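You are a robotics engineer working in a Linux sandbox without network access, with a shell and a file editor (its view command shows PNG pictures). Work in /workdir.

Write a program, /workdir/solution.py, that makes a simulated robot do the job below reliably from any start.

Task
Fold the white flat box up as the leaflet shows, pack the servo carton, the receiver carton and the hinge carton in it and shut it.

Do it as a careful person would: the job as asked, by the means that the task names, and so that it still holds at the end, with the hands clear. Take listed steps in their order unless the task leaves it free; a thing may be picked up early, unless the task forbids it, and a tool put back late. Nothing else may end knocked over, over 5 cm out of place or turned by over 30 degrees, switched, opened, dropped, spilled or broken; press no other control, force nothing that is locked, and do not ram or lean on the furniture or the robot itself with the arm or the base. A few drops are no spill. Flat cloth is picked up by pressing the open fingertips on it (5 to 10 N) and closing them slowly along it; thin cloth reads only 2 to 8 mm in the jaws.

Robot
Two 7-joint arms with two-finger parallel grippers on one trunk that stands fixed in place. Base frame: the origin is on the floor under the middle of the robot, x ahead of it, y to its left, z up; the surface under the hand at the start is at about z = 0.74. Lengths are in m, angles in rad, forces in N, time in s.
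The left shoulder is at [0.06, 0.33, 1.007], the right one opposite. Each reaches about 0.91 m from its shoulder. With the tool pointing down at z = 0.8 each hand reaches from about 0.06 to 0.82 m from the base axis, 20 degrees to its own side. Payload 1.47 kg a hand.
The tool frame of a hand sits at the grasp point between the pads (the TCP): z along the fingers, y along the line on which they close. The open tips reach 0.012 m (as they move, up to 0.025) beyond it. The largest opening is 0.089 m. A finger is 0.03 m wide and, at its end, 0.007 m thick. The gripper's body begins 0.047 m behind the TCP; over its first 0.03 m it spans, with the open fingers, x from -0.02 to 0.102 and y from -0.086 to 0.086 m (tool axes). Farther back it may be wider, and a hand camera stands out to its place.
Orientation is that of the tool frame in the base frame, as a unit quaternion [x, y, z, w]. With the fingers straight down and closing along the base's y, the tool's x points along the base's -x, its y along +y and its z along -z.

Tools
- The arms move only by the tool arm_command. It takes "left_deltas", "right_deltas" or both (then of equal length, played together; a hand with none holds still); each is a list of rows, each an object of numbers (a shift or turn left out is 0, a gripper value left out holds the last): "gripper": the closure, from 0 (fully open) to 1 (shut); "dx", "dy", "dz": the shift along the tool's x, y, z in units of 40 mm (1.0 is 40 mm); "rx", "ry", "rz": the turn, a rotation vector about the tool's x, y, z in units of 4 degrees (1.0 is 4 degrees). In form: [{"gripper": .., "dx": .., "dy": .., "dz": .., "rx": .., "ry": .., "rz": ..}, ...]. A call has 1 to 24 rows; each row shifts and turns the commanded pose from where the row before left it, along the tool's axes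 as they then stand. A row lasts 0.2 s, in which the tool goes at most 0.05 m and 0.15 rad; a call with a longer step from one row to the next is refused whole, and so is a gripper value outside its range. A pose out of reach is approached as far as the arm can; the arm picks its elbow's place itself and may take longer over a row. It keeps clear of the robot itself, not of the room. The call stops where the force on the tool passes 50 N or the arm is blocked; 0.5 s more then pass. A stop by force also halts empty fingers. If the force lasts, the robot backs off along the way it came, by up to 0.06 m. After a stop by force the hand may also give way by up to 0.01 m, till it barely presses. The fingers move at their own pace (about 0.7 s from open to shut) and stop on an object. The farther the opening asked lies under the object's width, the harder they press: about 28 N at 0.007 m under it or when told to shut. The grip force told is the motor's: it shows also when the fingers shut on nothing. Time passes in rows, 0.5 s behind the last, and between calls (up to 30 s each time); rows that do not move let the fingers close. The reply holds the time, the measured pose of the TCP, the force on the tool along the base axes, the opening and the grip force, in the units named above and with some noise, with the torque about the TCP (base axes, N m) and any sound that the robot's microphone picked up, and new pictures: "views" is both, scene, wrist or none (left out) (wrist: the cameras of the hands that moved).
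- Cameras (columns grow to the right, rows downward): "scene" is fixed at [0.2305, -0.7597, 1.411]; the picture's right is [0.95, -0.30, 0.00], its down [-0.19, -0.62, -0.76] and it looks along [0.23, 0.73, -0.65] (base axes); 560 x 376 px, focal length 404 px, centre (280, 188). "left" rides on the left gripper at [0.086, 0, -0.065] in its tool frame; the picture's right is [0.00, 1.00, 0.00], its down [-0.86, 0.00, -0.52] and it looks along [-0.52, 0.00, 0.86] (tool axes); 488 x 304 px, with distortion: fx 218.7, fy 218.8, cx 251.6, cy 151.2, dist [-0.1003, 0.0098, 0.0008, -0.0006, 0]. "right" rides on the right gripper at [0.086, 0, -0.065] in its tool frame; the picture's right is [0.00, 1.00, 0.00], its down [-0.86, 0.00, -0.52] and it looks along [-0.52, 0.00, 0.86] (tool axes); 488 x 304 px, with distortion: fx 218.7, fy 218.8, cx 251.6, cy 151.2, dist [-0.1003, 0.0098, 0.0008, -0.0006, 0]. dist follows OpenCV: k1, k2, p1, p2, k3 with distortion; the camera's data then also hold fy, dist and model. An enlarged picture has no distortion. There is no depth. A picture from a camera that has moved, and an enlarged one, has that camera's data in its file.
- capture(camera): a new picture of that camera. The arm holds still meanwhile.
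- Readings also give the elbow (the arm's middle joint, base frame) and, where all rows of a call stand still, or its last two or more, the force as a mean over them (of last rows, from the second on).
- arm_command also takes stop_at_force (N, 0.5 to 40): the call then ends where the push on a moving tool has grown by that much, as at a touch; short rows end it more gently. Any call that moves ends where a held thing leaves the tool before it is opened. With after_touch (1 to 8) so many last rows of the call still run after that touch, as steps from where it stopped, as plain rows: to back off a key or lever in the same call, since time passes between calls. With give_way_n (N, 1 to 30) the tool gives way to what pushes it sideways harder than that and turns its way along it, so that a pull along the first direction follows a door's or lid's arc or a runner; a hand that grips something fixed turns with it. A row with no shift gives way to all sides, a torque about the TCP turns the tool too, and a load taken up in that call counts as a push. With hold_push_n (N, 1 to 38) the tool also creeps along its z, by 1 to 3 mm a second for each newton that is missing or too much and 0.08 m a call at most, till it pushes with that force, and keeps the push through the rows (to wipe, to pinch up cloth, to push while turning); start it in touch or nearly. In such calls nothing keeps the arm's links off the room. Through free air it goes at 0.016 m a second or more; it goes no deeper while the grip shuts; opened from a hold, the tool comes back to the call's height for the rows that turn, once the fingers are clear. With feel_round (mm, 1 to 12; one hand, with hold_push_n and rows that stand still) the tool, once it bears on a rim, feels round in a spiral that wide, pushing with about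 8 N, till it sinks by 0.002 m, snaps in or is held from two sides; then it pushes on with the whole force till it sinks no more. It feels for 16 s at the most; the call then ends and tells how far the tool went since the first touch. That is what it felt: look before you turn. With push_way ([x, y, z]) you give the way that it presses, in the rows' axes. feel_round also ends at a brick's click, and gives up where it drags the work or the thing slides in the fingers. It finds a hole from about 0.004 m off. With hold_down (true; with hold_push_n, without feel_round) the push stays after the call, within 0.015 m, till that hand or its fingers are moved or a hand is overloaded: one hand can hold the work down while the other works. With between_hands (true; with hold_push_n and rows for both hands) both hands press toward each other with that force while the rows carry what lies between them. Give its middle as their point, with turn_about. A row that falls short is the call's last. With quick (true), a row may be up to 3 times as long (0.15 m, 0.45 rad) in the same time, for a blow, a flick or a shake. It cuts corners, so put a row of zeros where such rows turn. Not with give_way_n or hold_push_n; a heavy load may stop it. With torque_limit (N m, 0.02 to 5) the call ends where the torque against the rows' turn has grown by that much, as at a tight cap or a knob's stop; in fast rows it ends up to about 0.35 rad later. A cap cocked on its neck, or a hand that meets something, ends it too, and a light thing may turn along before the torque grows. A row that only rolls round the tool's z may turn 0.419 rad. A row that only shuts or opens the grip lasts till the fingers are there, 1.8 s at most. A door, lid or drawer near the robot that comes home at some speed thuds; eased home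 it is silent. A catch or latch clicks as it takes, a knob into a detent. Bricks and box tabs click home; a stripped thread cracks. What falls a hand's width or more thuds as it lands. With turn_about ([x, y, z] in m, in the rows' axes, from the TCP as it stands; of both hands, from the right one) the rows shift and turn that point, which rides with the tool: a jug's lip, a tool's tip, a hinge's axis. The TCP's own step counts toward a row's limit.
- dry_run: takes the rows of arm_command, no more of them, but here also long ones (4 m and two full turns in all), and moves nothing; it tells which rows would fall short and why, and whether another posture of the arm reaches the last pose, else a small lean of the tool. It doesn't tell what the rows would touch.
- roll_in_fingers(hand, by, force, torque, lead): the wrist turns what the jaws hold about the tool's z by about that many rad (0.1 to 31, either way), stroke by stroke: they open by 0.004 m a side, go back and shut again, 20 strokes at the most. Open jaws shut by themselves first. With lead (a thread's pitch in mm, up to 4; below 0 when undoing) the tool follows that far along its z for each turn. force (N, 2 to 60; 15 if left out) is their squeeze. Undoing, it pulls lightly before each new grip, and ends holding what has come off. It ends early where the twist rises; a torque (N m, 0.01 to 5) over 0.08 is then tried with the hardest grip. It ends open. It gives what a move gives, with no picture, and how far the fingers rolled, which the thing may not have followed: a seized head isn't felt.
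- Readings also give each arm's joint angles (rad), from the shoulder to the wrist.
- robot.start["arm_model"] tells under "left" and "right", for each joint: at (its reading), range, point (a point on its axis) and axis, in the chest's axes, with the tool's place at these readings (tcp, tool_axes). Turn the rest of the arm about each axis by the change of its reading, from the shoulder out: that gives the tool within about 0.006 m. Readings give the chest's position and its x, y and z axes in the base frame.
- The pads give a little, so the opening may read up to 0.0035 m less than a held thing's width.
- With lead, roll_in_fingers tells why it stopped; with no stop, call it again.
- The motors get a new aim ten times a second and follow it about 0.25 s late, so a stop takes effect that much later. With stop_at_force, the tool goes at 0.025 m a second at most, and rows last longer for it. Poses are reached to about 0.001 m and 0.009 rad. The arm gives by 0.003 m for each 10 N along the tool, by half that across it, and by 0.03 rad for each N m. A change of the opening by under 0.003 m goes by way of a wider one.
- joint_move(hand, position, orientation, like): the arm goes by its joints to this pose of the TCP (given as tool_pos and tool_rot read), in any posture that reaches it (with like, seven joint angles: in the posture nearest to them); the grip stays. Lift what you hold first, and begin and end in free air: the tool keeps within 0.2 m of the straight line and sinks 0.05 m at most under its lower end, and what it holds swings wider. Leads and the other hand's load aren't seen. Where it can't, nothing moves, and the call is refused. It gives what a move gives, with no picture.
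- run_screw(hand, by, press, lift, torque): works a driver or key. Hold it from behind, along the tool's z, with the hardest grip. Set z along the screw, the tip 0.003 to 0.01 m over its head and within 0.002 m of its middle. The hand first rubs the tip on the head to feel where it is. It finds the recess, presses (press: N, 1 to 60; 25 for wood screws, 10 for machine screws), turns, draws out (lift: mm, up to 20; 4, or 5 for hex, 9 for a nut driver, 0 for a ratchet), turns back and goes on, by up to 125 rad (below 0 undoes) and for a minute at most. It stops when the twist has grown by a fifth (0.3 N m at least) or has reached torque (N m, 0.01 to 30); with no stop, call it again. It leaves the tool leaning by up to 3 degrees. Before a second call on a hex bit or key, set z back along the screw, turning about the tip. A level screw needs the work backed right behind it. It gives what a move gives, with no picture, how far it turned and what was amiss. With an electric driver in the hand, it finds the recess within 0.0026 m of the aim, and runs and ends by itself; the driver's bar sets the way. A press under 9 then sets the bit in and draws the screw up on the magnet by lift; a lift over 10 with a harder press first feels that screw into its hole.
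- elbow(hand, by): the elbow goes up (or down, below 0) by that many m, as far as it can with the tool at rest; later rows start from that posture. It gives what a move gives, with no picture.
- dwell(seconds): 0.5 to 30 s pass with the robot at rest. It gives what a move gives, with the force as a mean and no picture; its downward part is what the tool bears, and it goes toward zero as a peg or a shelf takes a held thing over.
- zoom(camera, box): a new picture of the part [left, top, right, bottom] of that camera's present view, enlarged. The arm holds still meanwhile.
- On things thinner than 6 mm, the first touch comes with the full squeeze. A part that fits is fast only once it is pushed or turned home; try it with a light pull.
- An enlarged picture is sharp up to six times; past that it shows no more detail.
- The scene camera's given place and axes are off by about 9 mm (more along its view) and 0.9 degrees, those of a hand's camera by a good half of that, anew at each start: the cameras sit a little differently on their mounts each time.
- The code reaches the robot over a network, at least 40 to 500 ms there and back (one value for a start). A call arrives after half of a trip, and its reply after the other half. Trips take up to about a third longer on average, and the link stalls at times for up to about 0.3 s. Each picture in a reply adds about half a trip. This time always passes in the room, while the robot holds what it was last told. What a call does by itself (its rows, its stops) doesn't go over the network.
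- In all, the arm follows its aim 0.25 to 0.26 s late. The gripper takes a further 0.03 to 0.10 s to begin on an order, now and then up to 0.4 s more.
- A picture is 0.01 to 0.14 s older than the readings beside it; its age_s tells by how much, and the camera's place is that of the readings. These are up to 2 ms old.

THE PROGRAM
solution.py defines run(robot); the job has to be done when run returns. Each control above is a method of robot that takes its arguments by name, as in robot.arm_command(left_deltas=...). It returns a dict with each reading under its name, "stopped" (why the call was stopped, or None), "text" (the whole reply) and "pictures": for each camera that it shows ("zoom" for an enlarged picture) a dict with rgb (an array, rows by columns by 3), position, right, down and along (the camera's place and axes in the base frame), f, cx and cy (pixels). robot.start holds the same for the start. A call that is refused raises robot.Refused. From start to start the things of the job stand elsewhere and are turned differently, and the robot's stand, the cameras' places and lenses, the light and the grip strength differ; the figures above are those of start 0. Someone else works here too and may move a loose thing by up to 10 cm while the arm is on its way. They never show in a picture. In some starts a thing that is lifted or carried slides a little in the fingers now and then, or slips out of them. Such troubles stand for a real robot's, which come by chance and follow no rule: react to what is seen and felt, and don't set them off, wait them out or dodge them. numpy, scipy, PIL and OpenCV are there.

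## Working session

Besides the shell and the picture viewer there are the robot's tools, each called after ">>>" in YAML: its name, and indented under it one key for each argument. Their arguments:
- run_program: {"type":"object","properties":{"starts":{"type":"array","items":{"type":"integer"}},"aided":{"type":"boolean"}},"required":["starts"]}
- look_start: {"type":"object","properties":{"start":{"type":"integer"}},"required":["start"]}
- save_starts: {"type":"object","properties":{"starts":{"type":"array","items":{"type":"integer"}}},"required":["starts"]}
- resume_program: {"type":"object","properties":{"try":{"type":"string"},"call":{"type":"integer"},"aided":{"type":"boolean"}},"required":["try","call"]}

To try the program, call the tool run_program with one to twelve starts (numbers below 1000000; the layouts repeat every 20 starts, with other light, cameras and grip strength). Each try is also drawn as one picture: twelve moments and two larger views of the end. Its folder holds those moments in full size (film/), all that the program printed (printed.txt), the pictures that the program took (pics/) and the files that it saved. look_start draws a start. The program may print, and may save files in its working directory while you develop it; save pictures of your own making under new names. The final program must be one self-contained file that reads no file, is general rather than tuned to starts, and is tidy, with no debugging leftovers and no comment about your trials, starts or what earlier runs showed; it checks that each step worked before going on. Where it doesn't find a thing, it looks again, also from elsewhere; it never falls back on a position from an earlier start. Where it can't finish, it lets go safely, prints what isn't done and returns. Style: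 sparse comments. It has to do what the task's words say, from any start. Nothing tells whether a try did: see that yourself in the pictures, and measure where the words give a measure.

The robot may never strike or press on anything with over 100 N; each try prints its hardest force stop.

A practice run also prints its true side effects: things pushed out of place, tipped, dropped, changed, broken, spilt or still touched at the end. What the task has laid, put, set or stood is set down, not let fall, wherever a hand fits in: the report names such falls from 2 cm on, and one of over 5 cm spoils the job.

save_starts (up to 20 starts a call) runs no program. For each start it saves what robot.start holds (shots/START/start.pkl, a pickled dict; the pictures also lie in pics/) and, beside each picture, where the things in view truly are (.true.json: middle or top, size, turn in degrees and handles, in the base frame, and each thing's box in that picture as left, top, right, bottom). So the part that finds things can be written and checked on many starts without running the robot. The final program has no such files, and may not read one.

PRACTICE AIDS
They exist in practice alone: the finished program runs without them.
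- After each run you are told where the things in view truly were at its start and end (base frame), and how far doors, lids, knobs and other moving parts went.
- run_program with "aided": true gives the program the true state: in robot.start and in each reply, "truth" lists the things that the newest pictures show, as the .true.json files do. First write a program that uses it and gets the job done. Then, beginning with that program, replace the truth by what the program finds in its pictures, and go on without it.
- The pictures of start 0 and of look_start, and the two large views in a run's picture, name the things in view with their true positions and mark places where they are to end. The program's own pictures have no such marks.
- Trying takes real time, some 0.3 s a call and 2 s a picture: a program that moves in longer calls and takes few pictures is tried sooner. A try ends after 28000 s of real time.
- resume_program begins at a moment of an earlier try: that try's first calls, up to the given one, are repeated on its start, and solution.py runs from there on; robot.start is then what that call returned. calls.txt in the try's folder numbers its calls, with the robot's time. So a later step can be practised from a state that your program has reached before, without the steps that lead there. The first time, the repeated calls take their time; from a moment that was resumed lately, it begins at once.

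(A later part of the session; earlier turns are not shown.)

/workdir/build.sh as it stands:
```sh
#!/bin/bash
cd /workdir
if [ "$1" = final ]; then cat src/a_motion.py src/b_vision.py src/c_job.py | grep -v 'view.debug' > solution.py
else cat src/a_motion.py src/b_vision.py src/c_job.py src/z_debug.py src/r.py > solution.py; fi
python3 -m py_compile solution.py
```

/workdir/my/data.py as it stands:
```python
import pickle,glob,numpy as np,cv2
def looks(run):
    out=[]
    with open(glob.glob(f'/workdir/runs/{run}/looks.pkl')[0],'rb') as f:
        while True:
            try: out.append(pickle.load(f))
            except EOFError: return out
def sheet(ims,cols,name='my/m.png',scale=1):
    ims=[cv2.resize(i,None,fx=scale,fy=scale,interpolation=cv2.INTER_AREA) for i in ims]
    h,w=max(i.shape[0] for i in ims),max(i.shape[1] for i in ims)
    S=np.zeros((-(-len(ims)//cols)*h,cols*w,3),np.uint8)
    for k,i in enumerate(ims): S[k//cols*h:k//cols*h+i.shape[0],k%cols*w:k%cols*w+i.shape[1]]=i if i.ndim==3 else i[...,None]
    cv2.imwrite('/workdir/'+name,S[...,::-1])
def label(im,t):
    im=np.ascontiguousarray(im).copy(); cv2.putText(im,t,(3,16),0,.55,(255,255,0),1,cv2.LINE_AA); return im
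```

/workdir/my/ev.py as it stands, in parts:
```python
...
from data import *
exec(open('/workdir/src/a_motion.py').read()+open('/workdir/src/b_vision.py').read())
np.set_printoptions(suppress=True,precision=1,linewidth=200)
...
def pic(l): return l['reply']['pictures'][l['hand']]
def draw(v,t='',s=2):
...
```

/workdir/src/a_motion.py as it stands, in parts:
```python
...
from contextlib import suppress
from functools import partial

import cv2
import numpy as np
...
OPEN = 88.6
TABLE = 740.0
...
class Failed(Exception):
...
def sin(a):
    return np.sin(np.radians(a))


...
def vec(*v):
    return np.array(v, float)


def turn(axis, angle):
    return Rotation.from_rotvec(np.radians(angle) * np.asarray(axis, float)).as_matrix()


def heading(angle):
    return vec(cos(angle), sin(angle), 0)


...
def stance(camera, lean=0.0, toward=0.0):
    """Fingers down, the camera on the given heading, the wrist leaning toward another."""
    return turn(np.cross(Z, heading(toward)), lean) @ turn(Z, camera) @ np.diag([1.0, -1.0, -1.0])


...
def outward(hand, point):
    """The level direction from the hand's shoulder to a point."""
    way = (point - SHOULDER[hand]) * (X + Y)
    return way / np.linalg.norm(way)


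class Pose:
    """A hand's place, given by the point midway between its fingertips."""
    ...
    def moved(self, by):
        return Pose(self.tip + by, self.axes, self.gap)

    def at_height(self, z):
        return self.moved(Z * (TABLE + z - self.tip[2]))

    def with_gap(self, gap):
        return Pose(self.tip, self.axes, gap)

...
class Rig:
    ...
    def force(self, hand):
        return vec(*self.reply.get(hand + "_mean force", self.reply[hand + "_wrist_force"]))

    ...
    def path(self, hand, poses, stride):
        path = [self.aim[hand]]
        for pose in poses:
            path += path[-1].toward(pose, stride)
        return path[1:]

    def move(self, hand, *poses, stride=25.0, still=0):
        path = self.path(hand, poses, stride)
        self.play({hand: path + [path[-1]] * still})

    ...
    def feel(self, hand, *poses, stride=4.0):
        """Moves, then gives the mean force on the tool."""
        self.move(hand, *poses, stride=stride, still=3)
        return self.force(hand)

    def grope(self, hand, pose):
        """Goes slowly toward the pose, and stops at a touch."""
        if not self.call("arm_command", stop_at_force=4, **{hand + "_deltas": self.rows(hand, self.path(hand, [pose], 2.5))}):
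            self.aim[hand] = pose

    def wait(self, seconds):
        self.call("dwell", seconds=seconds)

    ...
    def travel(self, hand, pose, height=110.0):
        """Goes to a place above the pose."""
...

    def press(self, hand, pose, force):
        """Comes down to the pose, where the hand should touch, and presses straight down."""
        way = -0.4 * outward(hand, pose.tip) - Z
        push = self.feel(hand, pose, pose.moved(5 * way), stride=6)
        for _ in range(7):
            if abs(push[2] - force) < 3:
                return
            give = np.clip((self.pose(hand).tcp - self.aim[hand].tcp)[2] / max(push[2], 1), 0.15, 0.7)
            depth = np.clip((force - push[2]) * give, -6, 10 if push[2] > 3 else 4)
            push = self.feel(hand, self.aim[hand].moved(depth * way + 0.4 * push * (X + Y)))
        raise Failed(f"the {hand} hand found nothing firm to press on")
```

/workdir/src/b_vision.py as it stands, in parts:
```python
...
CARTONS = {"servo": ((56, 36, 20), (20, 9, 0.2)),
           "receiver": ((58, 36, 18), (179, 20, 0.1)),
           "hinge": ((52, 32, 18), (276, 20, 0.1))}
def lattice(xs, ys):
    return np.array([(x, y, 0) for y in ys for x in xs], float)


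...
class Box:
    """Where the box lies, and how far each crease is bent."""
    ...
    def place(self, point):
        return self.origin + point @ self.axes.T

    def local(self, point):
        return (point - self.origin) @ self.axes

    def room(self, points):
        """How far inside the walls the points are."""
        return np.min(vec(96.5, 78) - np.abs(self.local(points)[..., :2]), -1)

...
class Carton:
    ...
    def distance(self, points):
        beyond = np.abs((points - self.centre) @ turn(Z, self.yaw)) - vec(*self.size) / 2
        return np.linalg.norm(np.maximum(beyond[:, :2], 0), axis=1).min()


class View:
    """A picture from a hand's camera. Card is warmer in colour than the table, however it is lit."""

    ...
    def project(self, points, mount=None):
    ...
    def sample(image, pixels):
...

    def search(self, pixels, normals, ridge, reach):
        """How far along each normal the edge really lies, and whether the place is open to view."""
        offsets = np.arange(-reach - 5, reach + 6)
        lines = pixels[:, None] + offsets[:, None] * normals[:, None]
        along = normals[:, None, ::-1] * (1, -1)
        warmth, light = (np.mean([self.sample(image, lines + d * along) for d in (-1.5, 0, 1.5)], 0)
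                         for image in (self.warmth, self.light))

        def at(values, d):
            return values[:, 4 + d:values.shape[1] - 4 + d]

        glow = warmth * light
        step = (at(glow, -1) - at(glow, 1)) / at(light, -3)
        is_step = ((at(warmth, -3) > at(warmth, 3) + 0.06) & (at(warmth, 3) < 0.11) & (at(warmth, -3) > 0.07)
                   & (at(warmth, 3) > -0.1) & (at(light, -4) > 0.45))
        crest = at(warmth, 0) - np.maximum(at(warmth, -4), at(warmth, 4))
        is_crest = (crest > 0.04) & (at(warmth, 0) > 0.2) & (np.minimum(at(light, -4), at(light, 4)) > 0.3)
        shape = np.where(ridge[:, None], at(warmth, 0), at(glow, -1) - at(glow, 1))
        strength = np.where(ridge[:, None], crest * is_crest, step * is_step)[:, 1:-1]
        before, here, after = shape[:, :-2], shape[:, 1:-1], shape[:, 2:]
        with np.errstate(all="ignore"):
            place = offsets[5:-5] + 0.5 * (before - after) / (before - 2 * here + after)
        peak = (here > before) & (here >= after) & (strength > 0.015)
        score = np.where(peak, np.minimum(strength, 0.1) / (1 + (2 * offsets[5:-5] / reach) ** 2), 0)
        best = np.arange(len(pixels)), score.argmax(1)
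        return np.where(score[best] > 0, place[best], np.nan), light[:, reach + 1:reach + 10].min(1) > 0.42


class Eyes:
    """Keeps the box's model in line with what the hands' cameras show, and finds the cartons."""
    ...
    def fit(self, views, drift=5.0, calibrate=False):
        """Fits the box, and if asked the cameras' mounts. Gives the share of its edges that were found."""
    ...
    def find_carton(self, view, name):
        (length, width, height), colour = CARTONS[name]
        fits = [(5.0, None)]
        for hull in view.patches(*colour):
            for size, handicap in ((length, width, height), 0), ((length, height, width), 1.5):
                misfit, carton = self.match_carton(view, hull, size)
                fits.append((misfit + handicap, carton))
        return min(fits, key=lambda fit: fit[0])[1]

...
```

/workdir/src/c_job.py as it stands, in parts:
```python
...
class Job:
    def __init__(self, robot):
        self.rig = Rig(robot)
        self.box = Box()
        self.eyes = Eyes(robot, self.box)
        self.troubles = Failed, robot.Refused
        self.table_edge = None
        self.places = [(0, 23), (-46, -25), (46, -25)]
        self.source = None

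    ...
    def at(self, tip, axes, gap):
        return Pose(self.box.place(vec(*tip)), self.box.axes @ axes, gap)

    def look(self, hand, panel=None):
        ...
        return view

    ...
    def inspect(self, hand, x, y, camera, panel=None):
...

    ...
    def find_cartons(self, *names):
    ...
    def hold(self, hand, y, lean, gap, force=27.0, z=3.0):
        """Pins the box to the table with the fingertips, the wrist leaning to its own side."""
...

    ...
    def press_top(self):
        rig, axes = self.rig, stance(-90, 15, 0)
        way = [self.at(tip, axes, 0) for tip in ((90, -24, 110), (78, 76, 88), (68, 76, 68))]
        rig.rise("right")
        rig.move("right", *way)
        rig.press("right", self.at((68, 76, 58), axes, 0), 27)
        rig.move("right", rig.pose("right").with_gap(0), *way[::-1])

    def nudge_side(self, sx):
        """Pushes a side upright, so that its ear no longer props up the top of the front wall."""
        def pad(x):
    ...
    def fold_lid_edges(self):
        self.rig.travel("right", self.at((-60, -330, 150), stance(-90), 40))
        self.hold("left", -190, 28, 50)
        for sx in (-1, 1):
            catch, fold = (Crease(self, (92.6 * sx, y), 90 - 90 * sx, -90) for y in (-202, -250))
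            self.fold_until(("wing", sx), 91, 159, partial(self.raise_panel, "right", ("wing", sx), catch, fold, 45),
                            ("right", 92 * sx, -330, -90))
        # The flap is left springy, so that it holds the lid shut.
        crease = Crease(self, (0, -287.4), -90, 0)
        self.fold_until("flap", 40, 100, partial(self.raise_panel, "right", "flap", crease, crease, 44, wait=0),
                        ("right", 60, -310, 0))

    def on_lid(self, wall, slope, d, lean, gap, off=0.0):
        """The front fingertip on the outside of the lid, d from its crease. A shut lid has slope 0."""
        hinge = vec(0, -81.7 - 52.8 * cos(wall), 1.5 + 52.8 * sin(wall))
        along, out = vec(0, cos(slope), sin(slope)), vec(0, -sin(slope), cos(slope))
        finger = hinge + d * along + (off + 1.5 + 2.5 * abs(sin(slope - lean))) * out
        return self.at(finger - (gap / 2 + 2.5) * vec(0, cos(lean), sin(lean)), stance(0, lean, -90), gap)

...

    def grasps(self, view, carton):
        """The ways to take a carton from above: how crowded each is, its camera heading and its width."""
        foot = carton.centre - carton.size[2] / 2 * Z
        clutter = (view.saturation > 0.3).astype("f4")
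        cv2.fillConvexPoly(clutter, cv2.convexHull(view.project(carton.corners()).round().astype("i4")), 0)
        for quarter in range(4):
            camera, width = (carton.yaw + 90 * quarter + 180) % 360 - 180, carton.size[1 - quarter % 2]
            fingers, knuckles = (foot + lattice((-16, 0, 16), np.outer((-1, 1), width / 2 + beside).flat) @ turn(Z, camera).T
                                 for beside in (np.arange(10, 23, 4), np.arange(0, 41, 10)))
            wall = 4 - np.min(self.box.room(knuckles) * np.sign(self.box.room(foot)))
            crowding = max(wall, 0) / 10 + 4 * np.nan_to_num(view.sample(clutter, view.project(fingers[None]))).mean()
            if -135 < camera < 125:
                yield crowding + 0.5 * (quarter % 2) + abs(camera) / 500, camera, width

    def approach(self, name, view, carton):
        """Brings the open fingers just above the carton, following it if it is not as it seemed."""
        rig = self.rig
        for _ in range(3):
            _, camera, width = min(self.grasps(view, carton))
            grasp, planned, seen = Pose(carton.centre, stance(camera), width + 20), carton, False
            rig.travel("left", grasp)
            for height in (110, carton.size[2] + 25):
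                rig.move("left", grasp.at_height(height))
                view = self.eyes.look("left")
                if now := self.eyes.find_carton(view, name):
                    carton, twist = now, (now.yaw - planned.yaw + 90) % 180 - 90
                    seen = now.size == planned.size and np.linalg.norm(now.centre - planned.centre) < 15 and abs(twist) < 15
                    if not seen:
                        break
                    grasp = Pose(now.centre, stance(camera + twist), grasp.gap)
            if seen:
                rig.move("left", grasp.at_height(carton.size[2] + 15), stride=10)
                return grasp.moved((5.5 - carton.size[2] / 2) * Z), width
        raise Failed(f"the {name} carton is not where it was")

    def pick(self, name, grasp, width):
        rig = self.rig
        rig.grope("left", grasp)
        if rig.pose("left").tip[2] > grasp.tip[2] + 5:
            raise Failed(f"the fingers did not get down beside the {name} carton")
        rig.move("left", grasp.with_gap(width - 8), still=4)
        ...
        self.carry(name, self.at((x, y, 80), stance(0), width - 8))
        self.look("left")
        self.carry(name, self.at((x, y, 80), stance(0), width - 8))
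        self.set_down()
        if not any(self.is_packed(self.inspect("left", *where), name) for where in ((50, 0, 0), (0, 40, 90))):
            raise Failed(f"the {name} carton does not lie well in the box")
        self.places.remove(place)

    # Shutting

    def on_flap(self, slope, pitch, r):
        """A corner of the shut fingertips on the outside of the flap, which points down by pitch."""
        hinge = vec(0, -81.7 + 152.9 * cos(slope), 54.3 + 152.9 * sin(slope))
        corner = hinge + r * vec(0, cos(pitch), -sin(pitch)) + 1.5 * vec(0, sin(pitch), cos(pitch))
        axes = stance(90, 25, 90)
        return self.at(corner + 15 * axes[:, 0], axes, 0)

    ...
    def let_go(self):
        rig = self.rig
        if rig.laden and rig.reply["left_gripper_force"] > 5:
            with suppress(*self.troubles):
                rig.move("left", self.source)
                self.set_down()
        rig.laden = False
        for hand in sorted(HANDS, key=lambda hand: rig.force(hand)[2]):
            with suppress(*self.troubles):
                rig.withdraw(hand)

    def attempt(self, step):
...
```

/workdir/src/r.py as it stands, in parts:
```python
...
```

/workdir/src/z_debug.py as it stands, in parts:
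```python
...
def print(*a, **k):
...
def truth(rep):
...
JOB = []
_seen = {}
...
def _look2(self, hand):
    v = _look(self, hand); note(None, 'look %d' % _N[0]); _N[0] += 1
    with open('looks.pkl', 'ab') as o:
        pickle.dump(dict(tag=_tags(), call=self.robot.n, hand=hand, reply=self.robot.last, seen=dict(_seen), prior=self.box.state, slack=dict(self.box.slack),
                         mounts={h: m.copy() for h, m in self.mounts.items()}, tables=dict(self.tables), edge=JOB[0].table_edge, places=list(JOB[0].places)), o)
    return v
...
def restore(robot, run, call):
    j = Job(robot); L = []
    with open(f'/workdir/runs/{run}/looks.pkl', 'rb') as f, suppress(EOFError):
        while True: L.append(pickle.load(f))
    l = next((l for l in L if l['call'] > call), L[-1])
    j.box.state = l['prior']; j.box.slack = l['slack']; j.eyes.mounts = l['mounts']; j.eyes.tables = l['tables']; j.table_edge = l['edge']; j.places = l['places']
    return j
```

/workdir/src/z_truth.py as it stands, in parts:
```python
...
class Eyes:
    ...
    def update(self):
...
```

View /workdir/my/m.png

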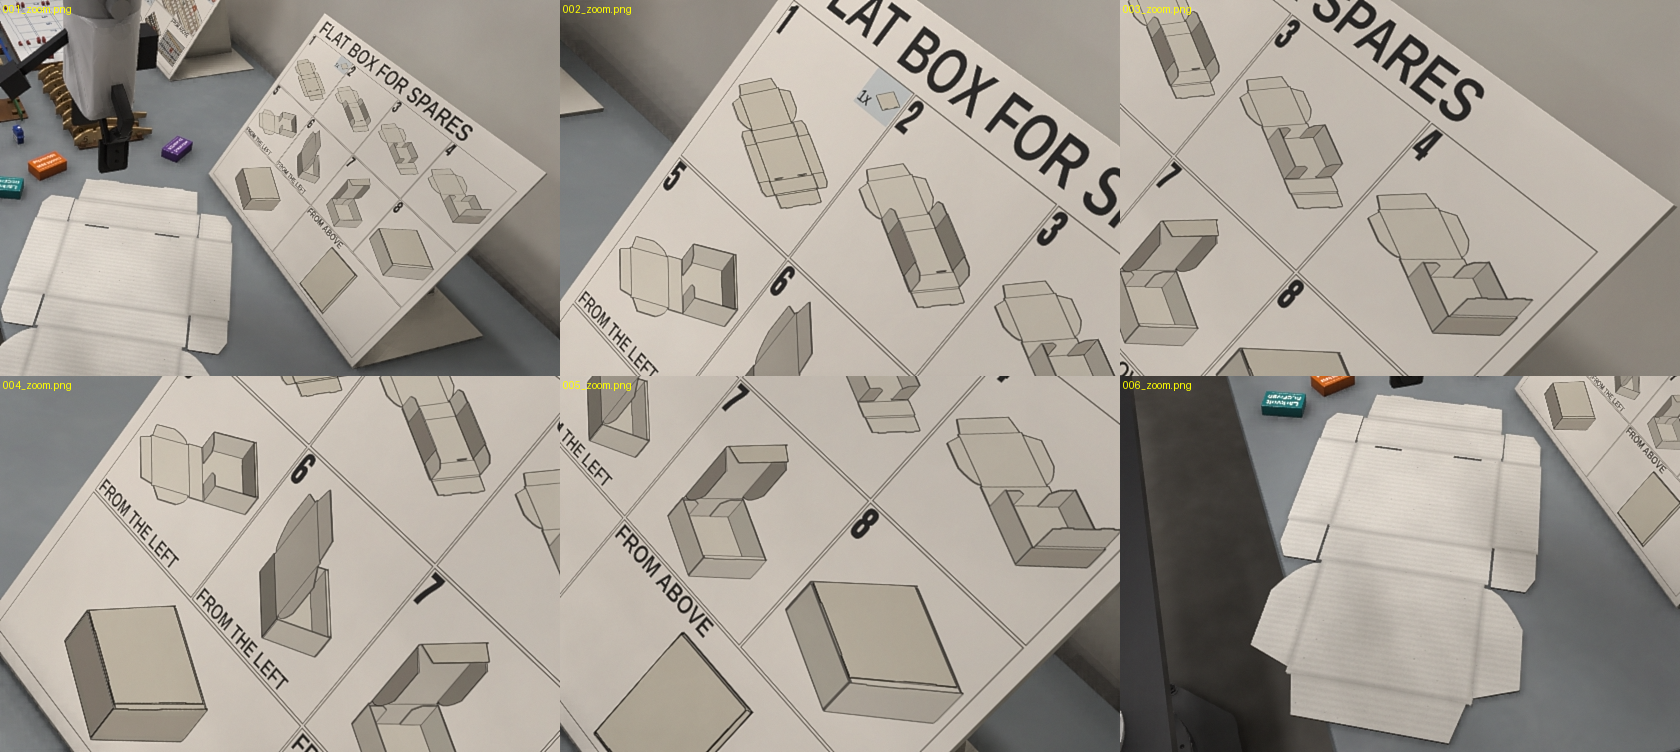

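```bash
cd /workdir && python3 - <<'E'
import sys,glob; sys.path.insert(0,'my')
from data import *
for r in sorted(glob.glob('runs/0[345]*/looks.pkl')):
    r=r.split('/')[1]; last={}
    for l in looks(r):
        for t in l['reply'].get('truth',[]):
            n=t['name']
            if ('carton' in n or n in('white flat box','aileron servo','leaflet')):
                c=np.array(t['centre'])
                if n in last and np.linalg.norm(c-last[n])>.016 and not (c[2]>.7515 and 'carton' in n) and not ('box' in n and ('square' in l['tag'] or 'shift' in l['tag'] or 'slide' in l['tag'])): print(r,l['tag'],l.get('call'),n,last[n],c)
                last[n]=c
E
grep -A12 "latch_front:13" runs/044_start1/log.txt | cut -c1-140
```

```text
037_start0 fold/drag 30 white flat box [ 0.497 -0.105  0.741] [ 0.488 -0.128  0.741]
037_start4 fold/drag 31 white flat box [ 0.414 -0.258  0.741] [ 0.405 -0.295  0.741]
037_start4 fold/drag 188 white flat box [ 0.407 -0.298  0.741] [ 0.41  -0.231  0.741]
041_start12 fold_lid/hold/hover 199 white flat box [ 0.403 -0.124  0.741] [ 0.403 -0.046  0.742]
041_start6 fold_lid/hold/hover 216 white flat box [ 0.477 -0.116  0.741] [ 0.478 -0.029  0.742]
041_start9 fold_lid/hold/hover 219 white flat box [ 0.428 -0.178  0.741] [ 0.427 -0.094  0.742]
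044_start1 step2/fold_front/inspect 199 white flat box [ 0.404 -0.107  0.741] [ 0.389 -0.07   0.742]
045_start7 find_box/overview 460 receiver carton [0.549 0.116 0.749] [0.495 0.035 0.749]
050_start14 pack/approach 349 hinge carton [0.341 0.134 0.749] [0.396 0.131 0.749]
[194] latch_front:13  l (-9.6,79.2,16.6) g10 F(-0.2,0.5,1.0) bw=0 iw=91 box=405,-107,1 tilt=0
[195] latch_front:14  l (-9.8,78.5,22.5) g40 F(0.0,-0.1,0.3) iw=92 wt=88
[198] hover:2 jump l lbe=87 rbe=87 wt=87 box=389,-70,0
[199] look:1 look 32 
   FIT step2/fold_front/inspect/track q0.98 [389.8 -70.9   0.5] err [ 0.8 -0.9  0.5] fw~88(-2) ls~89(+0) rs~89(+0)
[199] _att2:5 STAGE DONE 
[201] park:2 jump r 
[202] overview:1 jump l 
[203] overview:2 look 33 
   CARTON servo (array([355.7, 217. , 750. ]), 34, (56, 36, 20)) ([0.355, 0.217, 0.75], 33.0, 0)
   CARTON hinge (array([607.3, 135.5, 749. ]), 79, (52, 32, 18)) ([0.605, 0.135, 0.749], 79.0, 0)
   CARTON receiver (array([439.1, 151. , 749. ]), 159, (58, 36, 18)) ([0.438, 0.151, 0.749], -20.0, 0)
[205] hover:2 jump l 
```

```bash
cd /workdir && cp src/c_job.py my/c_job_051.py && python3 - <<'E'
p='src/c_job.py'; s=open(p).read()
a=s.index("    def grasps(self"); b=s.index("    # Shutting")
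s=s[:a]+'''    def grasps(self, view, carton):
        """The ways to take a carton from above: how awkward each is, its camera heading and its offset."""
        box, corners = self.box, carton.corners()
        foot = carton.centre - carton.size[2] / 2 * Z
        clutter = (view.saturation > 0.3).astype("f4")
        cv2.fillConvexPoly(clutter, cv2.convexHull(view.project(corners).round().astype("i4")), 0)
        for skewed, quarter, offset in product((False, True), range(4), (0, -10, 10)):
            camera = ((box.yaw if skewed else carton.yaw) + 90 * quarter + 180) % 360 - 180
            width = np.ptp(corners @ heading(camera + 90))
            fingers, knuckles = (foot + lattice(offset + vec(-16, 0, 16), np.r_[-beside, beside]) @ turn(Z, camera).T
                                 for beside in (width / 2 + np.arange(10, 23, 4), width / 2 + np.arange(0, 41, 10)))
            lens = foot + (offset + 100) * heading(camera) + 50 * Z
            cost = skewed + width / 40 + abs(offset) / 40 + abs(camera) / 500 + 4 * view.share(clutter, fingers)
            cost += (lens[0] > self.table_edge + 410) * view.share(view.warmth > 0.07, lens[None])
            for points, weight in (fingers, 0.3), (knuckles, 0.05):
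                cost += weight * max(6 - np.min(box.room(points) * np.sign(box.room(foot))), 0)
            if -170 < camera < 125:
                yield cost, camera, offset

    def approach(self, name, view, carton):
        """Brings the open fingers above the carton, following it if it is not where it seemed."""
        def above(height):
            camera = planned_camera + (carton.yaw - planned.yaw + 90) % 180 - 90
            gap = min(np.ptp(carton.corners() @ heading(camera + 90)) + 20, OPEN)
            return Pose(carton.centre + offset * heading(camera), stance(camera), gap).at_height(height)

        for _ in range(4):
            (_, planned_camera, offset), planned, seen = min(self.grasps(view, carton)), carton, False
            self.rig.travel("left", above(110))
            for height in (110, 64):
                self.rig.move("left", above(height))
                view = self.eyes.look("left")
                if now := self.eyes.find_carton(view, name):
                    carton, seen = now, now.is_like(planned)
                    if not seen:
                        break
            if seen:
                self.rig.move("left", above(64), stride=10)
                return offset
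        raise Failed(f"the {name} carton is not where it was")

    def pick(self, name):
        rig = self.rig
        rig.grope("left", rig.aim["left"].at_height(5.5))
        self.source = rig.pose("left").moved(Z).with_gap(0)
        rig.move("left", self.source, still=5)
        if rig.pose("left").gap < 13:
            raise Failed(f"the fingers missed the {name} carton")
        rig.laden = True

    def carry(self, name, pose):
        self.rig.move("left", pose.at_height(self.source.tip[2] - TABLE + 72), stride=20)
        if self.rig.pose("left").gap < 13:
            raise Failed(f"the {name} carton has slipped from the fingers")

    def set_down(self):
        rig = self.rig
        rig.move("left", rig.aim["left"].at_height(60), stride=10)
        for _ in range(2):
            rig.grope("left", rig.aim["left"].at_height(4))
            if rig.pose("left").tip[2] < self.source.tip[2] + 10:
                break
        rig.laden = False
        now = rig.pose("left")
        rig.move("left", now.with_gap(now.gap + 10), still=4)
        rig.move("left", rig.aim["left"].at_height(110))

    def free_spot(self, width):
        """A place on the box's floor with room for the held carton and the fingers."""
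        def clearance(spot):
            needed = self.box.place(lattice(np.linspace(-1, 1, 5) * (47 - width / 2), (-width / 2, 0, width / 2)) + spot)
            fingers = self.box.place(lattice((-15, 0, 15), (-width / 2 - 18, width / 2 + 18)) + spot)
            return min([1.0, *[carton.distance(np.vstack([needed, fingers])) for carton in self.packed]])

        if width > 45:
            return max(lattice((-53, 53, 0), (-2,)), key=clearance)
        return max((vec(0, 23, 0), *lattice((-48, 48), (-25, 23)), vec(0, -25, 0)), key=clearance)

    def lies_well(self, carton):
        """Whether the carton is in the box, clear of where the wings and the flap come down."""
        return bool(carton) and self.box.room(carton.corners()).min() > 12

    def pack(self, name):
        view, (carton,) = self.find_cartons(name)
        if self.lies_well(carton) and min(self.grasps(view, carton))[0] > 2:
            return self.packed.append(carton)
        offset = self.approach(name, view, carton)
        self.pick(name)
        spot = self.free_spot(self.rig.pose("left").gap) + offset * X
        for pose in (self.source, self.at((0, 130 * (self.box.room(self.source.tip) < 0), 0), stance(0), 0),
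                     self.at(spot, stance(0), 0)):
            self.carry(name, pose)
        self.look("left")
        self.carry(name, self.at(spot, stance(0), 0))
        self.set_down()
        for viewpoint in (50, 0, 0), (0, 40, 90):
            carton = self.eyes.find_carton(self.inspect("left", *viewpoint), name)
            if self.lies_well(carton):
                return self.packed.append(carton)
        raise Failed(f"the {name} carton does not lie well in the box")

'''+s[b:]
s=s.replace("        self.places = [(0, 23), (-46, -25), (46, -25)]\n","        self.packed = []\n")
s=s.replace('''        if rig.laden and rig.reply["left_gripper_force"] > 5:
            with suppress(*self.troubles):
                rig.move("left", self.source)
''','''        if rig.laden and rig.pose("left").gap > 13:
            with suppress(*self.troubles):
                self.carry("held", self.source)
''')
# flap first
a=s.index("        # The flap is left springy"); b=s.index("    def on_lid")
flap=s[a:b].rstrip("\n")+"\n"; s=s[:a]+"\n"+s[b:]
s=s.replace('''        self.hold("left", -190, 28, 50)
''','''        self.hold("left", -190, 28, 50)
'''+flap)
s=s.replace('''        rig.press("right", self.at((68, 76, 58), axes, 0), 27)
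''','''        rig.press("right", self.at((68, 76, 58), axes, 0), 27)
        if rig.pose("right").tip[2] > TABLE + 55.8:
            rig.bear("right", 35)
        rig.wait(3)
''')
open(p,'w').write(s)

p='src/a_motion.py'; s=open(p).read()
s=s.replace("from functools import partial\n","from functools import partial\nfrom itertools import product\n")
a=s.index("    def press(self")
s=s[:a]+'''    def downward(self, hand):
        """Which way to shift the aim so that the springy arm presses straight down."""
        return -0.4 * outward(hand, self.aim[hand].tip) - Z

    def press(self, hand, pose, force):
        """Comes down to the pose, where the hand should touch, and presses."""
        self.feel(hand, pose, pose.moved(5 * self.downward(hand)), stride=6)
        self.bear(hand, force)

    def bear(self, hand, force):
        push = self.force(hand)
        for _ in range(7):
            if abs(push[2] - force) < 3:
                return
            give = np.clip((self.pose(hand).tcp - self.aim[hand].tcp)[2] / max(push[2], 1), 0.15, 0.7)
            depth = np.clip((force - push[2]) * give, -6, 10 if push[2] > 3 else 4)
            push = self.feel(hand, self.aim[hand].moved(depth * self.downward(hand) + 0.4 * push * (X + Y)))
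        raise Failed(f"the {hand} hand found nothing firm to press on")
'''
open(p,'w').write(s)

p='src/b_vision.py'; s=open(p).read()
s=s.replace('''        return np.linalg.norm(np.maximum(beyond[:, :2], 0), axis=1).min()
''','''        return np.linalg.norm(np.maximum(beyond[:, :2], 0), axis=1).min()

    def is_like(self, other):
        return np.linalg.norm((self.centre - other.centre)[:2]) < 12 and abs(sin(self.yaw - other.yaw)) < 0.25
''')
s=s.replace('''    def search(self, pixels''','''    def share(self, mask, points):
        """The share of the points that show within the mask."""
        return np.nan_to_num(self.sample(mask.astype("f4"), self.project(points[None]))).mean()

    def search(self, pixels''')
s=s.replace('''                fits.append((misfit + handicap, carton))
''','''                # One that has fallen by a wall may lean on it, or be partly hidden.
                fits.append((misfit + handicap - 5 * (self.box.room(carton.centre) > -50), carton))
''')
open(p,'w').write(s)
p='src/z_debug.py'; s=open(p).read()
s=s.replace("places=list(JOB[0].places)","packed=[vars(c) for c in JOB[0].packed]").replace("j.places = l['places']","j.packed = [Carton(**c) for c in l.get('packed', [])]")
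open(p,'w').write(s)
E
grep -n "STAGE DONE" runs/051_start9/log.txt; sed -n '/def fold_lid_edges/,/def on_lid/p' src/c_job.py
```

```text
22:[19] _att2:5 STAGE DONE 
91:[115] _att2:5 STAGE DONE 
151:[197] _att2:5 STAGE DONE 
166:[213] _att2:5 STAGE DONE 
214:[277] _att2:5 STAGE DONE 
232:[305] _att2:5 STAGE DONE 
248:[327] _att2:5 STAGE DONE 
264:[349] _att2:5 STAGE DONE 
280:[371] _att2:5 STAGE DONE 
306:[408] _att2:5 STAGE DONE 
    def fold_lid_edges(self):
        self.rig.travel("right", self.at((-60, -330, 150), stance(-90), 40))
        self.hold("left", -190, 28, 50)
        # The flap is left springy, so that it holds the lid shut.
        crease = Crease(self, (0, -287.4), -90, 0)
        self.fold_until("flap", 40, 100, partial(self.raise_panel, "right", "flap", crease, crease, 44, wait=0),
                        ("right", 60, -310, 0))
        for sx in (-1, 1):
            catch, fold = (Crease(self, (92.6 * sx, y), 90 - 90 * sx, -90) for y in (-202, -250))
            self.fold_until(("wing", sx), 91, 159, partial(self.raise_panel, "right", ("wing", sx), catch, fold, 45),
                            ("right", 92 * sx, -330, -90))

    def on_lid(self, wall, slope, d, lean, gap, off=0.0):
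```

```bash
cd /workdir && python3 - <<'E'
p='src/b_vision.py'; s=open(p).read()
s=s.replace('''                fits.append((misfit + handicap - 5 * (self.box.room(carton.centre) > -50), carton))
''','''                if misfit + handicap < (9 if self.box.room(carton.centre) > -50 else 5):
                    fits.append((misfit + handicap, carton))
''').replace("fits = [(5.0, None)]","fits = [(np.inf, None)]")
open(p,'w').write(s)
p='src/c_job.py'; s=open(p).read()
s=s.replace("gap = min(np.ptp(carton.corners() @ heading(camera + 90)) + 20, OPEN)","gap = np.clip(np.ptp(carton.corners() @ heading(camera + 90)) + 20, 54, OPEN)")
open(p,'w').write(s)
E
cat > my/cs6.py <<'E'
import sys; sys.path.insert(0,'/workdir/my')
from ev import *
n=bad=miss=0
for run in sys.argv[1:]:
    run=run.split('/')[-1]; T={}
    for k,l in enumerate(looks(run)):
        now={t['name']:t for t in l['reply'].get('truth',[])}; T.update(now)
        if not('pack' in l['tag'] or 'find_cartons' in l['tag']): continue
        box=Box(); e=Eyes(None,box); box.state=l['prior']; e.mounts=l['mounts']; e.tables=l['tables']; v=e.view(l['hand'],pic(l))
        for name in CARTONS:
            c=e.find_carton(v,name); t=T[name+' carton']; n+=1
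            if c and np.linalg.norm(c.centre-1000*vec(*t['centre']))>8: bad+=1; print(run,k,l['tag'],name,c.centre,c.size,t['centre'])
            if not c: miss+=1
print(n,bad,miss)
E
python3 my/cs6.py runs/045_start{5,7,8,10} runs/050_* runs/051_*
```

```text
045_start5 55 pack receiver [334.2 -91.3 752. ] (58, 36, 18) [0.375, -0.094, 0.825]
045_start7 66 pack servo [382.8 -84.  753. ] (56, 36, 20) [0.42, -0.089, 0.827]
045_start7 79 pack receiver [ 336.7 -133.1  752. ] (58, 36, 18) [0.374, -0.137, 0.825]
045_start8 50 pack servo [373.8  -5.8 761. ] (56, 20, 36) [0.403, -0.005, 0.827]
045_start8 55 pack receiver [329.5 -52.2 761. ] (58, 18, 36) [0.357, -0.052, 0.826]
045_start10 53 pack servo [385.7  75.8 753. ] (56, 36, 20) [0.422, 0.075, 0.826]
045_start10 58 pack receiver [344.   25.3 761. ] (58, 18, 36) [0.375, 0.026, 0.826]
050_start11 50 pack servo [363.2 -44.7 753. ] (56, 36, 20) [0.398, -0.042, 0.824]
050_start11 53 pack/approach servo [396.9 -74.3 753. ] (56, 36, 20) [0.4, -0.043, 0.753]
050_start11 55 pack receiver [329.7 -95.1 761. ] (58, 18, 36) [0.357, -0.092, 0.826]
050_start13 50 pack servo [401.2 -12.8 753. ] (56, 36, 20) [0.443, -0.02, 0.826]
050_start13 55 pack receiver [355.  -63.5 752. ] (58, 36, 18) [0.394, -0.069, 0.822]
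050_start14 50 pack servo [372.1  -9.3 753. ] (56, 36, 20) [0.406, -0.009, 0.823]
050_start14 55 pack receiver [322.2 -60.1 752. ] (58, 36, 18) [0.361, -0.058, 0.827]
050_start14 59 pack/approach hinge [360.6 133.8 749. ] (52, 32, 18) [0.396, 0.131, 0.749]
050_start15 58 pack/approach servo [ 396.  -103.3  753. ] (56, 36, 20) [0.402, -0.091, 0.753]
050_start15 58 pack/approach receiver [ 344.4 -146.6  752. ] (58, 36, 18) [0.354, -0.138, 0.752]
050_start2 50 pack servo [407.9 -48.6 761. ] (56, 20, 36) [0.441, -0.046, 0.826]
050_start2 55 pack receiver [363.7 -96.7 761. ] (58, 18, 36) [0.395, -0.094, 0.825]
050_start2 58 pack/approach servo [438.7 -60.5 753. ] (56, 36, 20) [0.442, -0.046, 0.753]
050_start2 60 pack hinge [446.1 -95.2 752. ] (52, 32, 18) [0.488, -0.092, 0.823]
050_start4 50 pack servo [ 369.8 -187.3  761. ] (56, 20, 36) [0.404, -0.192, 0.825]
050_start4 52 pack/find_cartons/overview servo [ 407.8 -199.6  753. ] (56, 36, 20) [0.404, -0.192, 0.753]
050_start4 55 pack receiver [ 325.1 -235.7  761. ] (58, 18, 36) [0.358, -0.239, 0.824]
050_start4 57 pack/find_cartons/overview servo [ 408.1 -199.6  753. ] (56, 36, 20) [0.404, -0.192, 0.753]
051_start0 50 pack servo [451.5 -30.5 753. ] (56, 36, 20) [0.49, -0.035, 0.825]
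051_start0 55 pack receiver [398.2 -80.3 752. ] (58, 36, 18) [0.442, -0.084, 0.827]
051_start0 58 pack/approach servo [487.9 -42.7 753. ] (56, 36, 20) [0.492, -0.035, 0.753]
051_start16 57 pack servo [402.9  32.4 753. ] (56, 36, 20) [0.44, 0.03, 0.823]
051_start16 60 pack/approach servo [432.7  15.6 753. ] (56, 36, 20) [0.439, 0.03, 0.753]
051_start16 62 pack receiver [349.4 -16.7 752. ] (58, 36, 18) [0.392, -0.018, 0.826]
051_start16 65 pack/approach receiver [384.4 -26.5 752. ] (58, 36, 18) [0.392, -0.019, 0.752]
051_start17 53 pack/approach servo [442.  -87.9 753. ] (56, 36, 20) [0.444, -0.08, 0.753]
051_start17 55 pack receiver [ 361.3 -129.9  761. ] (58, 18, 36) [0.397, -0.129, 0.825]
051_start17 58 pack/approach servo [430.5 -87.7 753. ] (56, 36, 20) [0.444, -0.08, 0.753]
051_start18 51 pack servo [406.5 -66.7 753. ] (56, 36, 20) [0.438, -0.069, 0.824]
051_start18 56 pack receiver [ 360.4 -115.7  752. ] (58, 36, 18) [0.394, -0.118, 0.826]
051_start19 50 pack servo [409.2   8.8 761. ] (56, 20, 36) [0.436, 0.01, 0.825]
051_start19 55 pack receiver [357.7 -39.4 752. ] (58, 36, 18) [0.392, -0.038, 0.824]
051_start19 59 pack/approach receiver [373.6 -52.7 752. ] (58, 36, 18) [0.392, -0.039, 0.752]
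051_start19 61 pack hinge [345.5 -41.1 752. ] (52, 32, 18) [0.392, -0.038, 0.825]
051_start19 62 pack/<genexpr>/inspect hinge [377.  -41.7 752. ] (52, 32, 18) [0.391, -0.039, 0.77]
051_start19 63 pack/<genexpr>/inspect hinge [385.4 -49.8 752. ] (52, 32, 18) [0.391, -0.039, 0.77]
051_start9 53 pack servo [404.1 -69.8 761. ] (56, 20, 36) [0.438, -0.068, 0.826]
051_start9 58 pack receiver [ 363.8 -118.8  761. ] (58, 18, 36) [0.394, -0.116, 0.824]
051_start9 61 pack/approach servo [466.7 -86.  761. ] (56, 20, 36) [0.439, -0.068, 0.753]
051_start9 63 pack hinge [ 447. -118.  759.] (52, 18, 32) [0.485, -0.114, 0.826]
855 47 259
```

```bash
cd /workdir && cat > my/r_drop.py <<'E'
def run(robot):
    j = restore(robot, RUN, CALL); rig = j.rig
    for name, x, y, cam in DROPS:
        view, (carton,) = j.find_cartons(name)
        j.packed = [c for c in j.packed if np.linalg.norm(c.centre - carton.centre) > 25]
        j.approach(name, view, carton); j.pick(name); j.carry(name, j.source); j.carry(name, j.at((x, y, 0), stance(cam), 0))
        rig.laden = False; rig.move('left', rig.aim['left'].with_gap(70), still=8)
        t = truth(rig.robot.capture(camera='left')).get(name + ' carton'); n = rig.robot.n
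        builtins.print('DROP', name, x, y, cam, '->', t and (j.box.local(1000 * vec(*t['centre'])).round().tolist(), t['yaw'], t['tilt']), 'call', n); print('DROP', x, y)
        try: j.attempt(partial(j.pack, name))
        except j.troubles as e: builtins.print('   FAILED', e); j.let_go(); break
        t = truth(rig.robot.last).get(name + ' carton')
        builtins.print('   now', t and (j.box.local(1000 * vec(*t['centre'])).round().tolist(), t['yaw'], t['tilt']), rig.robot.n - n, 'calls', _seen['box'])
E
(echo "RUN, CALL = '051_start9', 305; DROPS = [('servo',0,62,0),('servo',0,95,0),('servo',0,70,0),('receiver',0,50,0),('receiver',0,108,10),('receiver',0,86,0),('hinge',10,35,0),('hinge',-20,0,0),('hinge',0,78,0)]"; cat my/r_drop.py) > src/r.py; ./build.sh
```

```text
(no output)
```

>>> resume_program:
  try: "051_start9"
  call: 305
  aided: true

```text
start 9: the program ran to its end; ended at 877 s after 174 calls; force stops 0; side effects: pc servo was dropped, not set down; servo carton was let fall 7 cm into its place; picture: runs/053_start9/film.png
truly, at the start (base frame, m): white flat box middle [0.432, -0.158, 0.741], turned -150.0 degrees; servo carton middle [0.335, 0.08, 0.75], turned -158.0 degrees; white flat box inside top [0.433, -0.159, 0.743], turned -150.0 degrees; receiver carton middle [0.399, 0.168, 0.749], turned -7.0 degrees; hinge carton middle [0.51, 0.077, 0.749], turned -159.0 degrees; aileron servo middle [0.377, 0.255, 0.756], turned -82.0 degrees; wing rib middle [0.538, 0.204, 0.761], turned -90.0 degrees; white flat box lid middle [0.537, -0.341, 0.741], turned to 0.0 degrees (shut 90.0, open 0.0); wing rib middle [0.533, 0.232, 0.761], turned -90.0 degrees; wing rib middle [0.541, 0.26, 0.761], turned -90.0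 degrees; white flat box back wall middle [0.486, -0.252, 0.741], turned to -0.0 degrees (shut 90.0, open 0.0); white flat box left lid wing middle [0.636, -0.288, 0.741], turned to 0.0 degrees (shut 90.0, open 0.0); white flat box lid flap middle [0.586, -0.426, 0.741], turned to 0.0 degrees (shut 90.0, open 0.0); wing rib middle [0.535, 0.288, 0.761], turned -90.0 degrees; white flat box right lid wing middle [0.441, -0.4, 0.741], turned to 0.0 degrees (shut 90.0, open 0.0); wing rib middle [0.54, 0.316, 0.761], turned -90.0 degrees
truly, at the end (base frame, m): white flat box middle [0.416, -0.094, 0.741], turned -174.0 degrees; servo carton middle [0.439, 0.006, 0.758], turned -180.0 degrees; white flat box inside top [0.416, -0.096, 0.743], turned -174.0 degrees; receiver carton middle [0.399, 0.168, 0.749], turned -7.0 degrees; hinge carton middle [0.51, 0.077, 0.749], turned -159.0 degrees; white flat box right lid wing middle [0.344, -0.277, 0.839], turned to 96.4 degrees (shut 90.0, open 0.0); white flat box lid flap middle [0.44, -0.34, 0.89], turned to 47.2 degrees (shut 90.0, open 0.0); white flat box wall top middle [0.408, -0.016, 0.795], turned to 85.2 degrees (shut 90.0, open 0.0); white flat box lid middle [0.434, -0.277, 0.821], turned to -0.3 degrees (shut 90.0, open 0.0); white flat box front wall middle [0.408, -0.013, 0.768], turned to 89.5 degrees (shut 90.0, open 0.0); white flat box inner wall middle [0.409, -0.02, 0.769], turned to 94.0 degrees (shut 90.0, open 0.0); white flat box right back ear middle [0.357, -0.18, 0.768], turned to 87.2 degrees (shut 90.0, open 0.0); white flat box left lid wing middle [0.523, -0.259, 0.839], turned to 96.2 degrees (shut 90.0, open 0.0); white flat box left side middle [0.512, -0.085, 0.768], turned to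 89.0 degrees (shut 90.0, open 0.0); white flat box right side middle [0.319, -0.104, 0.768], turned to 89.0 degrees (shut 90.0, open 0.0); white flat box back wall middle [0.426, -0.196, 0.758], turned to 37.9 degrees (shut 90.0, open 0.0)
truly, parts that move: white flat box lid turns from 90 (shut) to 0 (open) degrees: 0 at the start, -0.4 to 11.6 on the way, -0.3 at the end; white flat box back wall turns from 90 (shut) to 0 (open) degrees: -0 at the start, -1.2 to 90.5 on the way, 37.9 at the end; white flat box left lid wing turns from 90 (shut) to 0 (open) degrees: 0 at the start, 0 to 165.2 on the way, 96.2 at the end; white flat box lid flap turns from 90 (shut) to 0 (open) degrees: 0 at the start, 0 to 104.9 on the way, 47.2 at the end; white flat box right lid wing turns from 90 (shut) to 0 (open) degrees: 0 at the start, 0 to 165.3 on the way, 96.4 at the end; white flat box left back ear turns from 90 (shut) to 0 (open) degrees: 0 at the start, -69.7 to 152.3 on the way, 87.5 at the end; white flat box right back ear turns from 90 (shut) to 0 (open) degrees: 0 at the start, -67.9 to 151.7 on the way, 87.2 at the end; white flat box inner wall turns from 90 (shut) to 0 (open) degrees: -0 at the start, -0 to 129.8 on the way, 94 at the end
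DROP servo 0 62 0 -> ([0.0, 52.0, 21.0], -179.0, 90) call 15
TROUBLE 36 the servo carton is not where it was
   now ([-38.0, -1.0, 21.0], 92.0, 90) 54 calls 437,-91,1
DROP servo 0 95 0 -> ([4.0, 95.0, 18.0], 177.0, 90) call 84
TROUBLE 97 the fingers missed the servo carton
TROUBLE 116 the fingers missed the servo carton
TROUBLE 143 the servo carton is not where it was
TROUBLE 169 the servo carton is not where it was
   FAILED the servo carton is not where it was
```

```bash
cd /workdir && grep "CARTON\|NOTE\|DROP\|look \|Trying" runs/053_start9/log.txt | grep -v FIT | sed 's/array//; s/  */ /g' | cut -c1-130 | sed -n 8,75p; cat > my/show.py <<'E'
import sys; sys.path.insert(0,'/workdir/my')
from ev import *
L=looks(sys.argv[1]); name=sys.argv[2]; ims=[]
for k in map(int,sys.argv[3:]):
    l=L[k]; box=Box(); e=Eyes(None,box); box.state=l['prior']; e.mounts=l['mounts']; e.tables=l['tables']; v=e.view(l['hand'],pic(l))
    im=np.ascontiguousarray(v.picture['rgb']).copy()
    if name in CARTONS:
        c=e.find_carton(v,name)
        if c: cv2.polylines(im,[cv2.convexHull(v.project(c.corners()).round().astype('i4'))],True,(0,255,0))
    else:
        box.slack=l['slack']; e.fit([v]); im=draw(v,s=1)
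    ims.append(label(im,str(k)))
sheet(ims,4)
E
python3 my/show.py 053_start9 servo 3 4 5 6 7 8 9 10 20 21 22 23 24 25 26 27
```

```text
[19] overview:2 look 3 
 CARTON servo (([440.3, -43.7, 761. ]), -1, (56, 20, 36)) ([0.437, -0.039, 0.761], -179.0, 90)
[23] approach:12 look 4 
 CARTON servo (([436.7, -54.5, 753. ]), -1, (56, 36, 20)) ([0.437, -0.039, 0.761], -179.0, 90)
[25] approach:12 look 5 
 CARTON servo (([437.7, -56.5, 753. ]), -1, (56, 36, 20)) ([0.437, -0.039, 0.761], -179.0, 90)
[30] approach:12 look 6 
 CARTON servo (([437. , -42.3, 761. ]), -1, (56, 20, 36)) ([0.437, -0.039, 0.761], -179.0, 90)
[33] approach:12 look 7 
 CARTON servo (([437.8, -54.4, 753. ]), -1, (56, 36, 20)) ([0.437, -0.039, 0.761], -179.0, 90)
[36] approach:12 look 8 
 CARTON servo (([437.1, -41.7, 761. ]), -1, (56, 20, 36)) ([0.437, -0.039, 0.761], -179.0, 90)
Trying again: the servo carton is not where it was.
[46] overview:2 look 9 
[48] overview:2 look 10 
 CARTON servo (([441.1, -43.9, 761. ]), -1, (56, 20, 36)) ([0.437, -0.039, 0.761], -179.0, 90)
[52] approach:12 look 11 
 CARTON servo (([436.9, -54.4, 753. ]), -1, (56, 36, 20)) ([0.437, -0.039, 0.761], -179.0, 90)
[54] approach:12 look 12 
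 CARTON servo (([437.4, -55.1, 753. ]), -1, (56, 36, 20)) ([0.437, -0.039, 0.761], -179.0, 90)
[61] look:1 look 13 bw=39
[69] look:1 look 14 
 CARTON servo (([390.4, -94. , 753. ]), 92, (56, 36, 20)) ([0.4, -0.093, 0.761], 92.0, 90)
[71] overview:2 look 15 
 CARTON servo (([403. , -95.5, 761. ]), 91, (56, 20, 36)) ([0.4, -0.093, 0.761], 92.0, 90)
[75] approach:12 look 16 
 CARTON servo (([400.4, -91.5, 761. ]), 92, (56, 20, 36)) ([0.4, -0.093, 0.761], 92.0, 90)
[77] approach:12 look 17 
 CARTON servo (([400.3, -91.3, 761. ]), 92, (56, 20, 36)) ([0.4, -0.093, 0.761], 92.0, 90)
DROP 0 95
[88] overview:2 look 18 
 CARTON servo (([442.6, 2.1, 758. ]), -3, (56, 20, 36)) ([0.44, 0.004, 0.758], 177.0, 90)
[92] approach:12 look 19 
 CARTON servo (([439.6, -4.9, 750. ]), -2, (56, 36, 20)) ([0.44, 0.004, 0.758], 177.0, 90)
[94] approach:12 look 20 
 CARTON servo (([440. , -5.9, 750. ]), -3, (56, 36, 20)) ([0.44, 0.004, 0.758], 177.0, 90)
Trying again: the fingers missed the servo carton.
[104] overview:2 look 21 
[107] overview:2 look 22 
 CARTON servo (([442.5, 2. , 758. ]), -3, (56, 20, 36)) ([0.44, 0.004, 0.758], 177.0, 90)
[111] approach:12 look 23 
 CARTON servo (([439.6, -4.9, 750. ]), -3, (56, 36, 20)) ([0.44, 0.004, 0.758], 177.0, 90)
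[113] approach:12 look 24 
 CARTON servo (([439.9, -5.9, 750. ]), -3, (56, 36, 20)) ([0.44, 0.004, 0.758], 177.0, 90)
Trying again: the fingers missed the servo carton.
[123] overview:2 look 25 
[126] overview:2 look 26 
 CARTON servo (([441.9, 3.8, 758. ]), 1, (56, 20, 36)) ([0.439, 0.006, 0.758], -180.0, 90)
[130] approach:12 look 27 
 CARTON servo (([437.9, 25.3, 750. ]), 1, (56, 36, 20)) ([0.439, 0.006, 0.758], -180.0, 90)
[133] approach:12 look 28 
 CARTON servo (([438.8, 13. , 758. ]), 1, (56, 20, 36)) ([0.439, 0.006, 0.758], -180.0, 90)
[136] approach:12 look 29 
 CARTON servo (([439. , 12.8, 758. ]), 1, (56, 20, 36)) ([0.439, 0.006, 0.758], -180.0, 90)
[138] approach:12 look 30 
 CARTON servo (([437.2, 33.8, 750. ]), 1, (56, 36, 20)) ([0.439, 0.006, 0.758], -180.0, 90)
[143] approach:12 look 31 
 CARTON servo (([439.3, 10.9, 758. ]), 1, (56, 20, 36)) ([0.439, 0.006, 0.758], -180.0, 90)
Trying again: the servo carton is not where it was.
[150] overview:2 look 32 
[152] overview:2 look 33 
 CARTON servo (([442.6, 3.9, 758. ]), 1, (56, 20, 36)) ([0.439, 0.006, 0.758], -180.0, 90)
[156] approach:12 look 34 
 CARTON servo (([437.8, 24.3, 750. ]), 1, (56, 36, 20)) ([0.439, 0.006, 0.758], -180.0, 90)
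[159] approach:12 look 35 
 CARTON servo (([439. , 12.4, 758. ]), 1, (56, 20, 36)) ([0.439, 0.006, 0.758], -180.0, 90)
[162] approach:12 look 36 
 CARTON servo (([439.2, 12. , 758. ]), 1, (56, 20, 36)) ([0.439, 0.006, 0.758], -180.0, 90)
```

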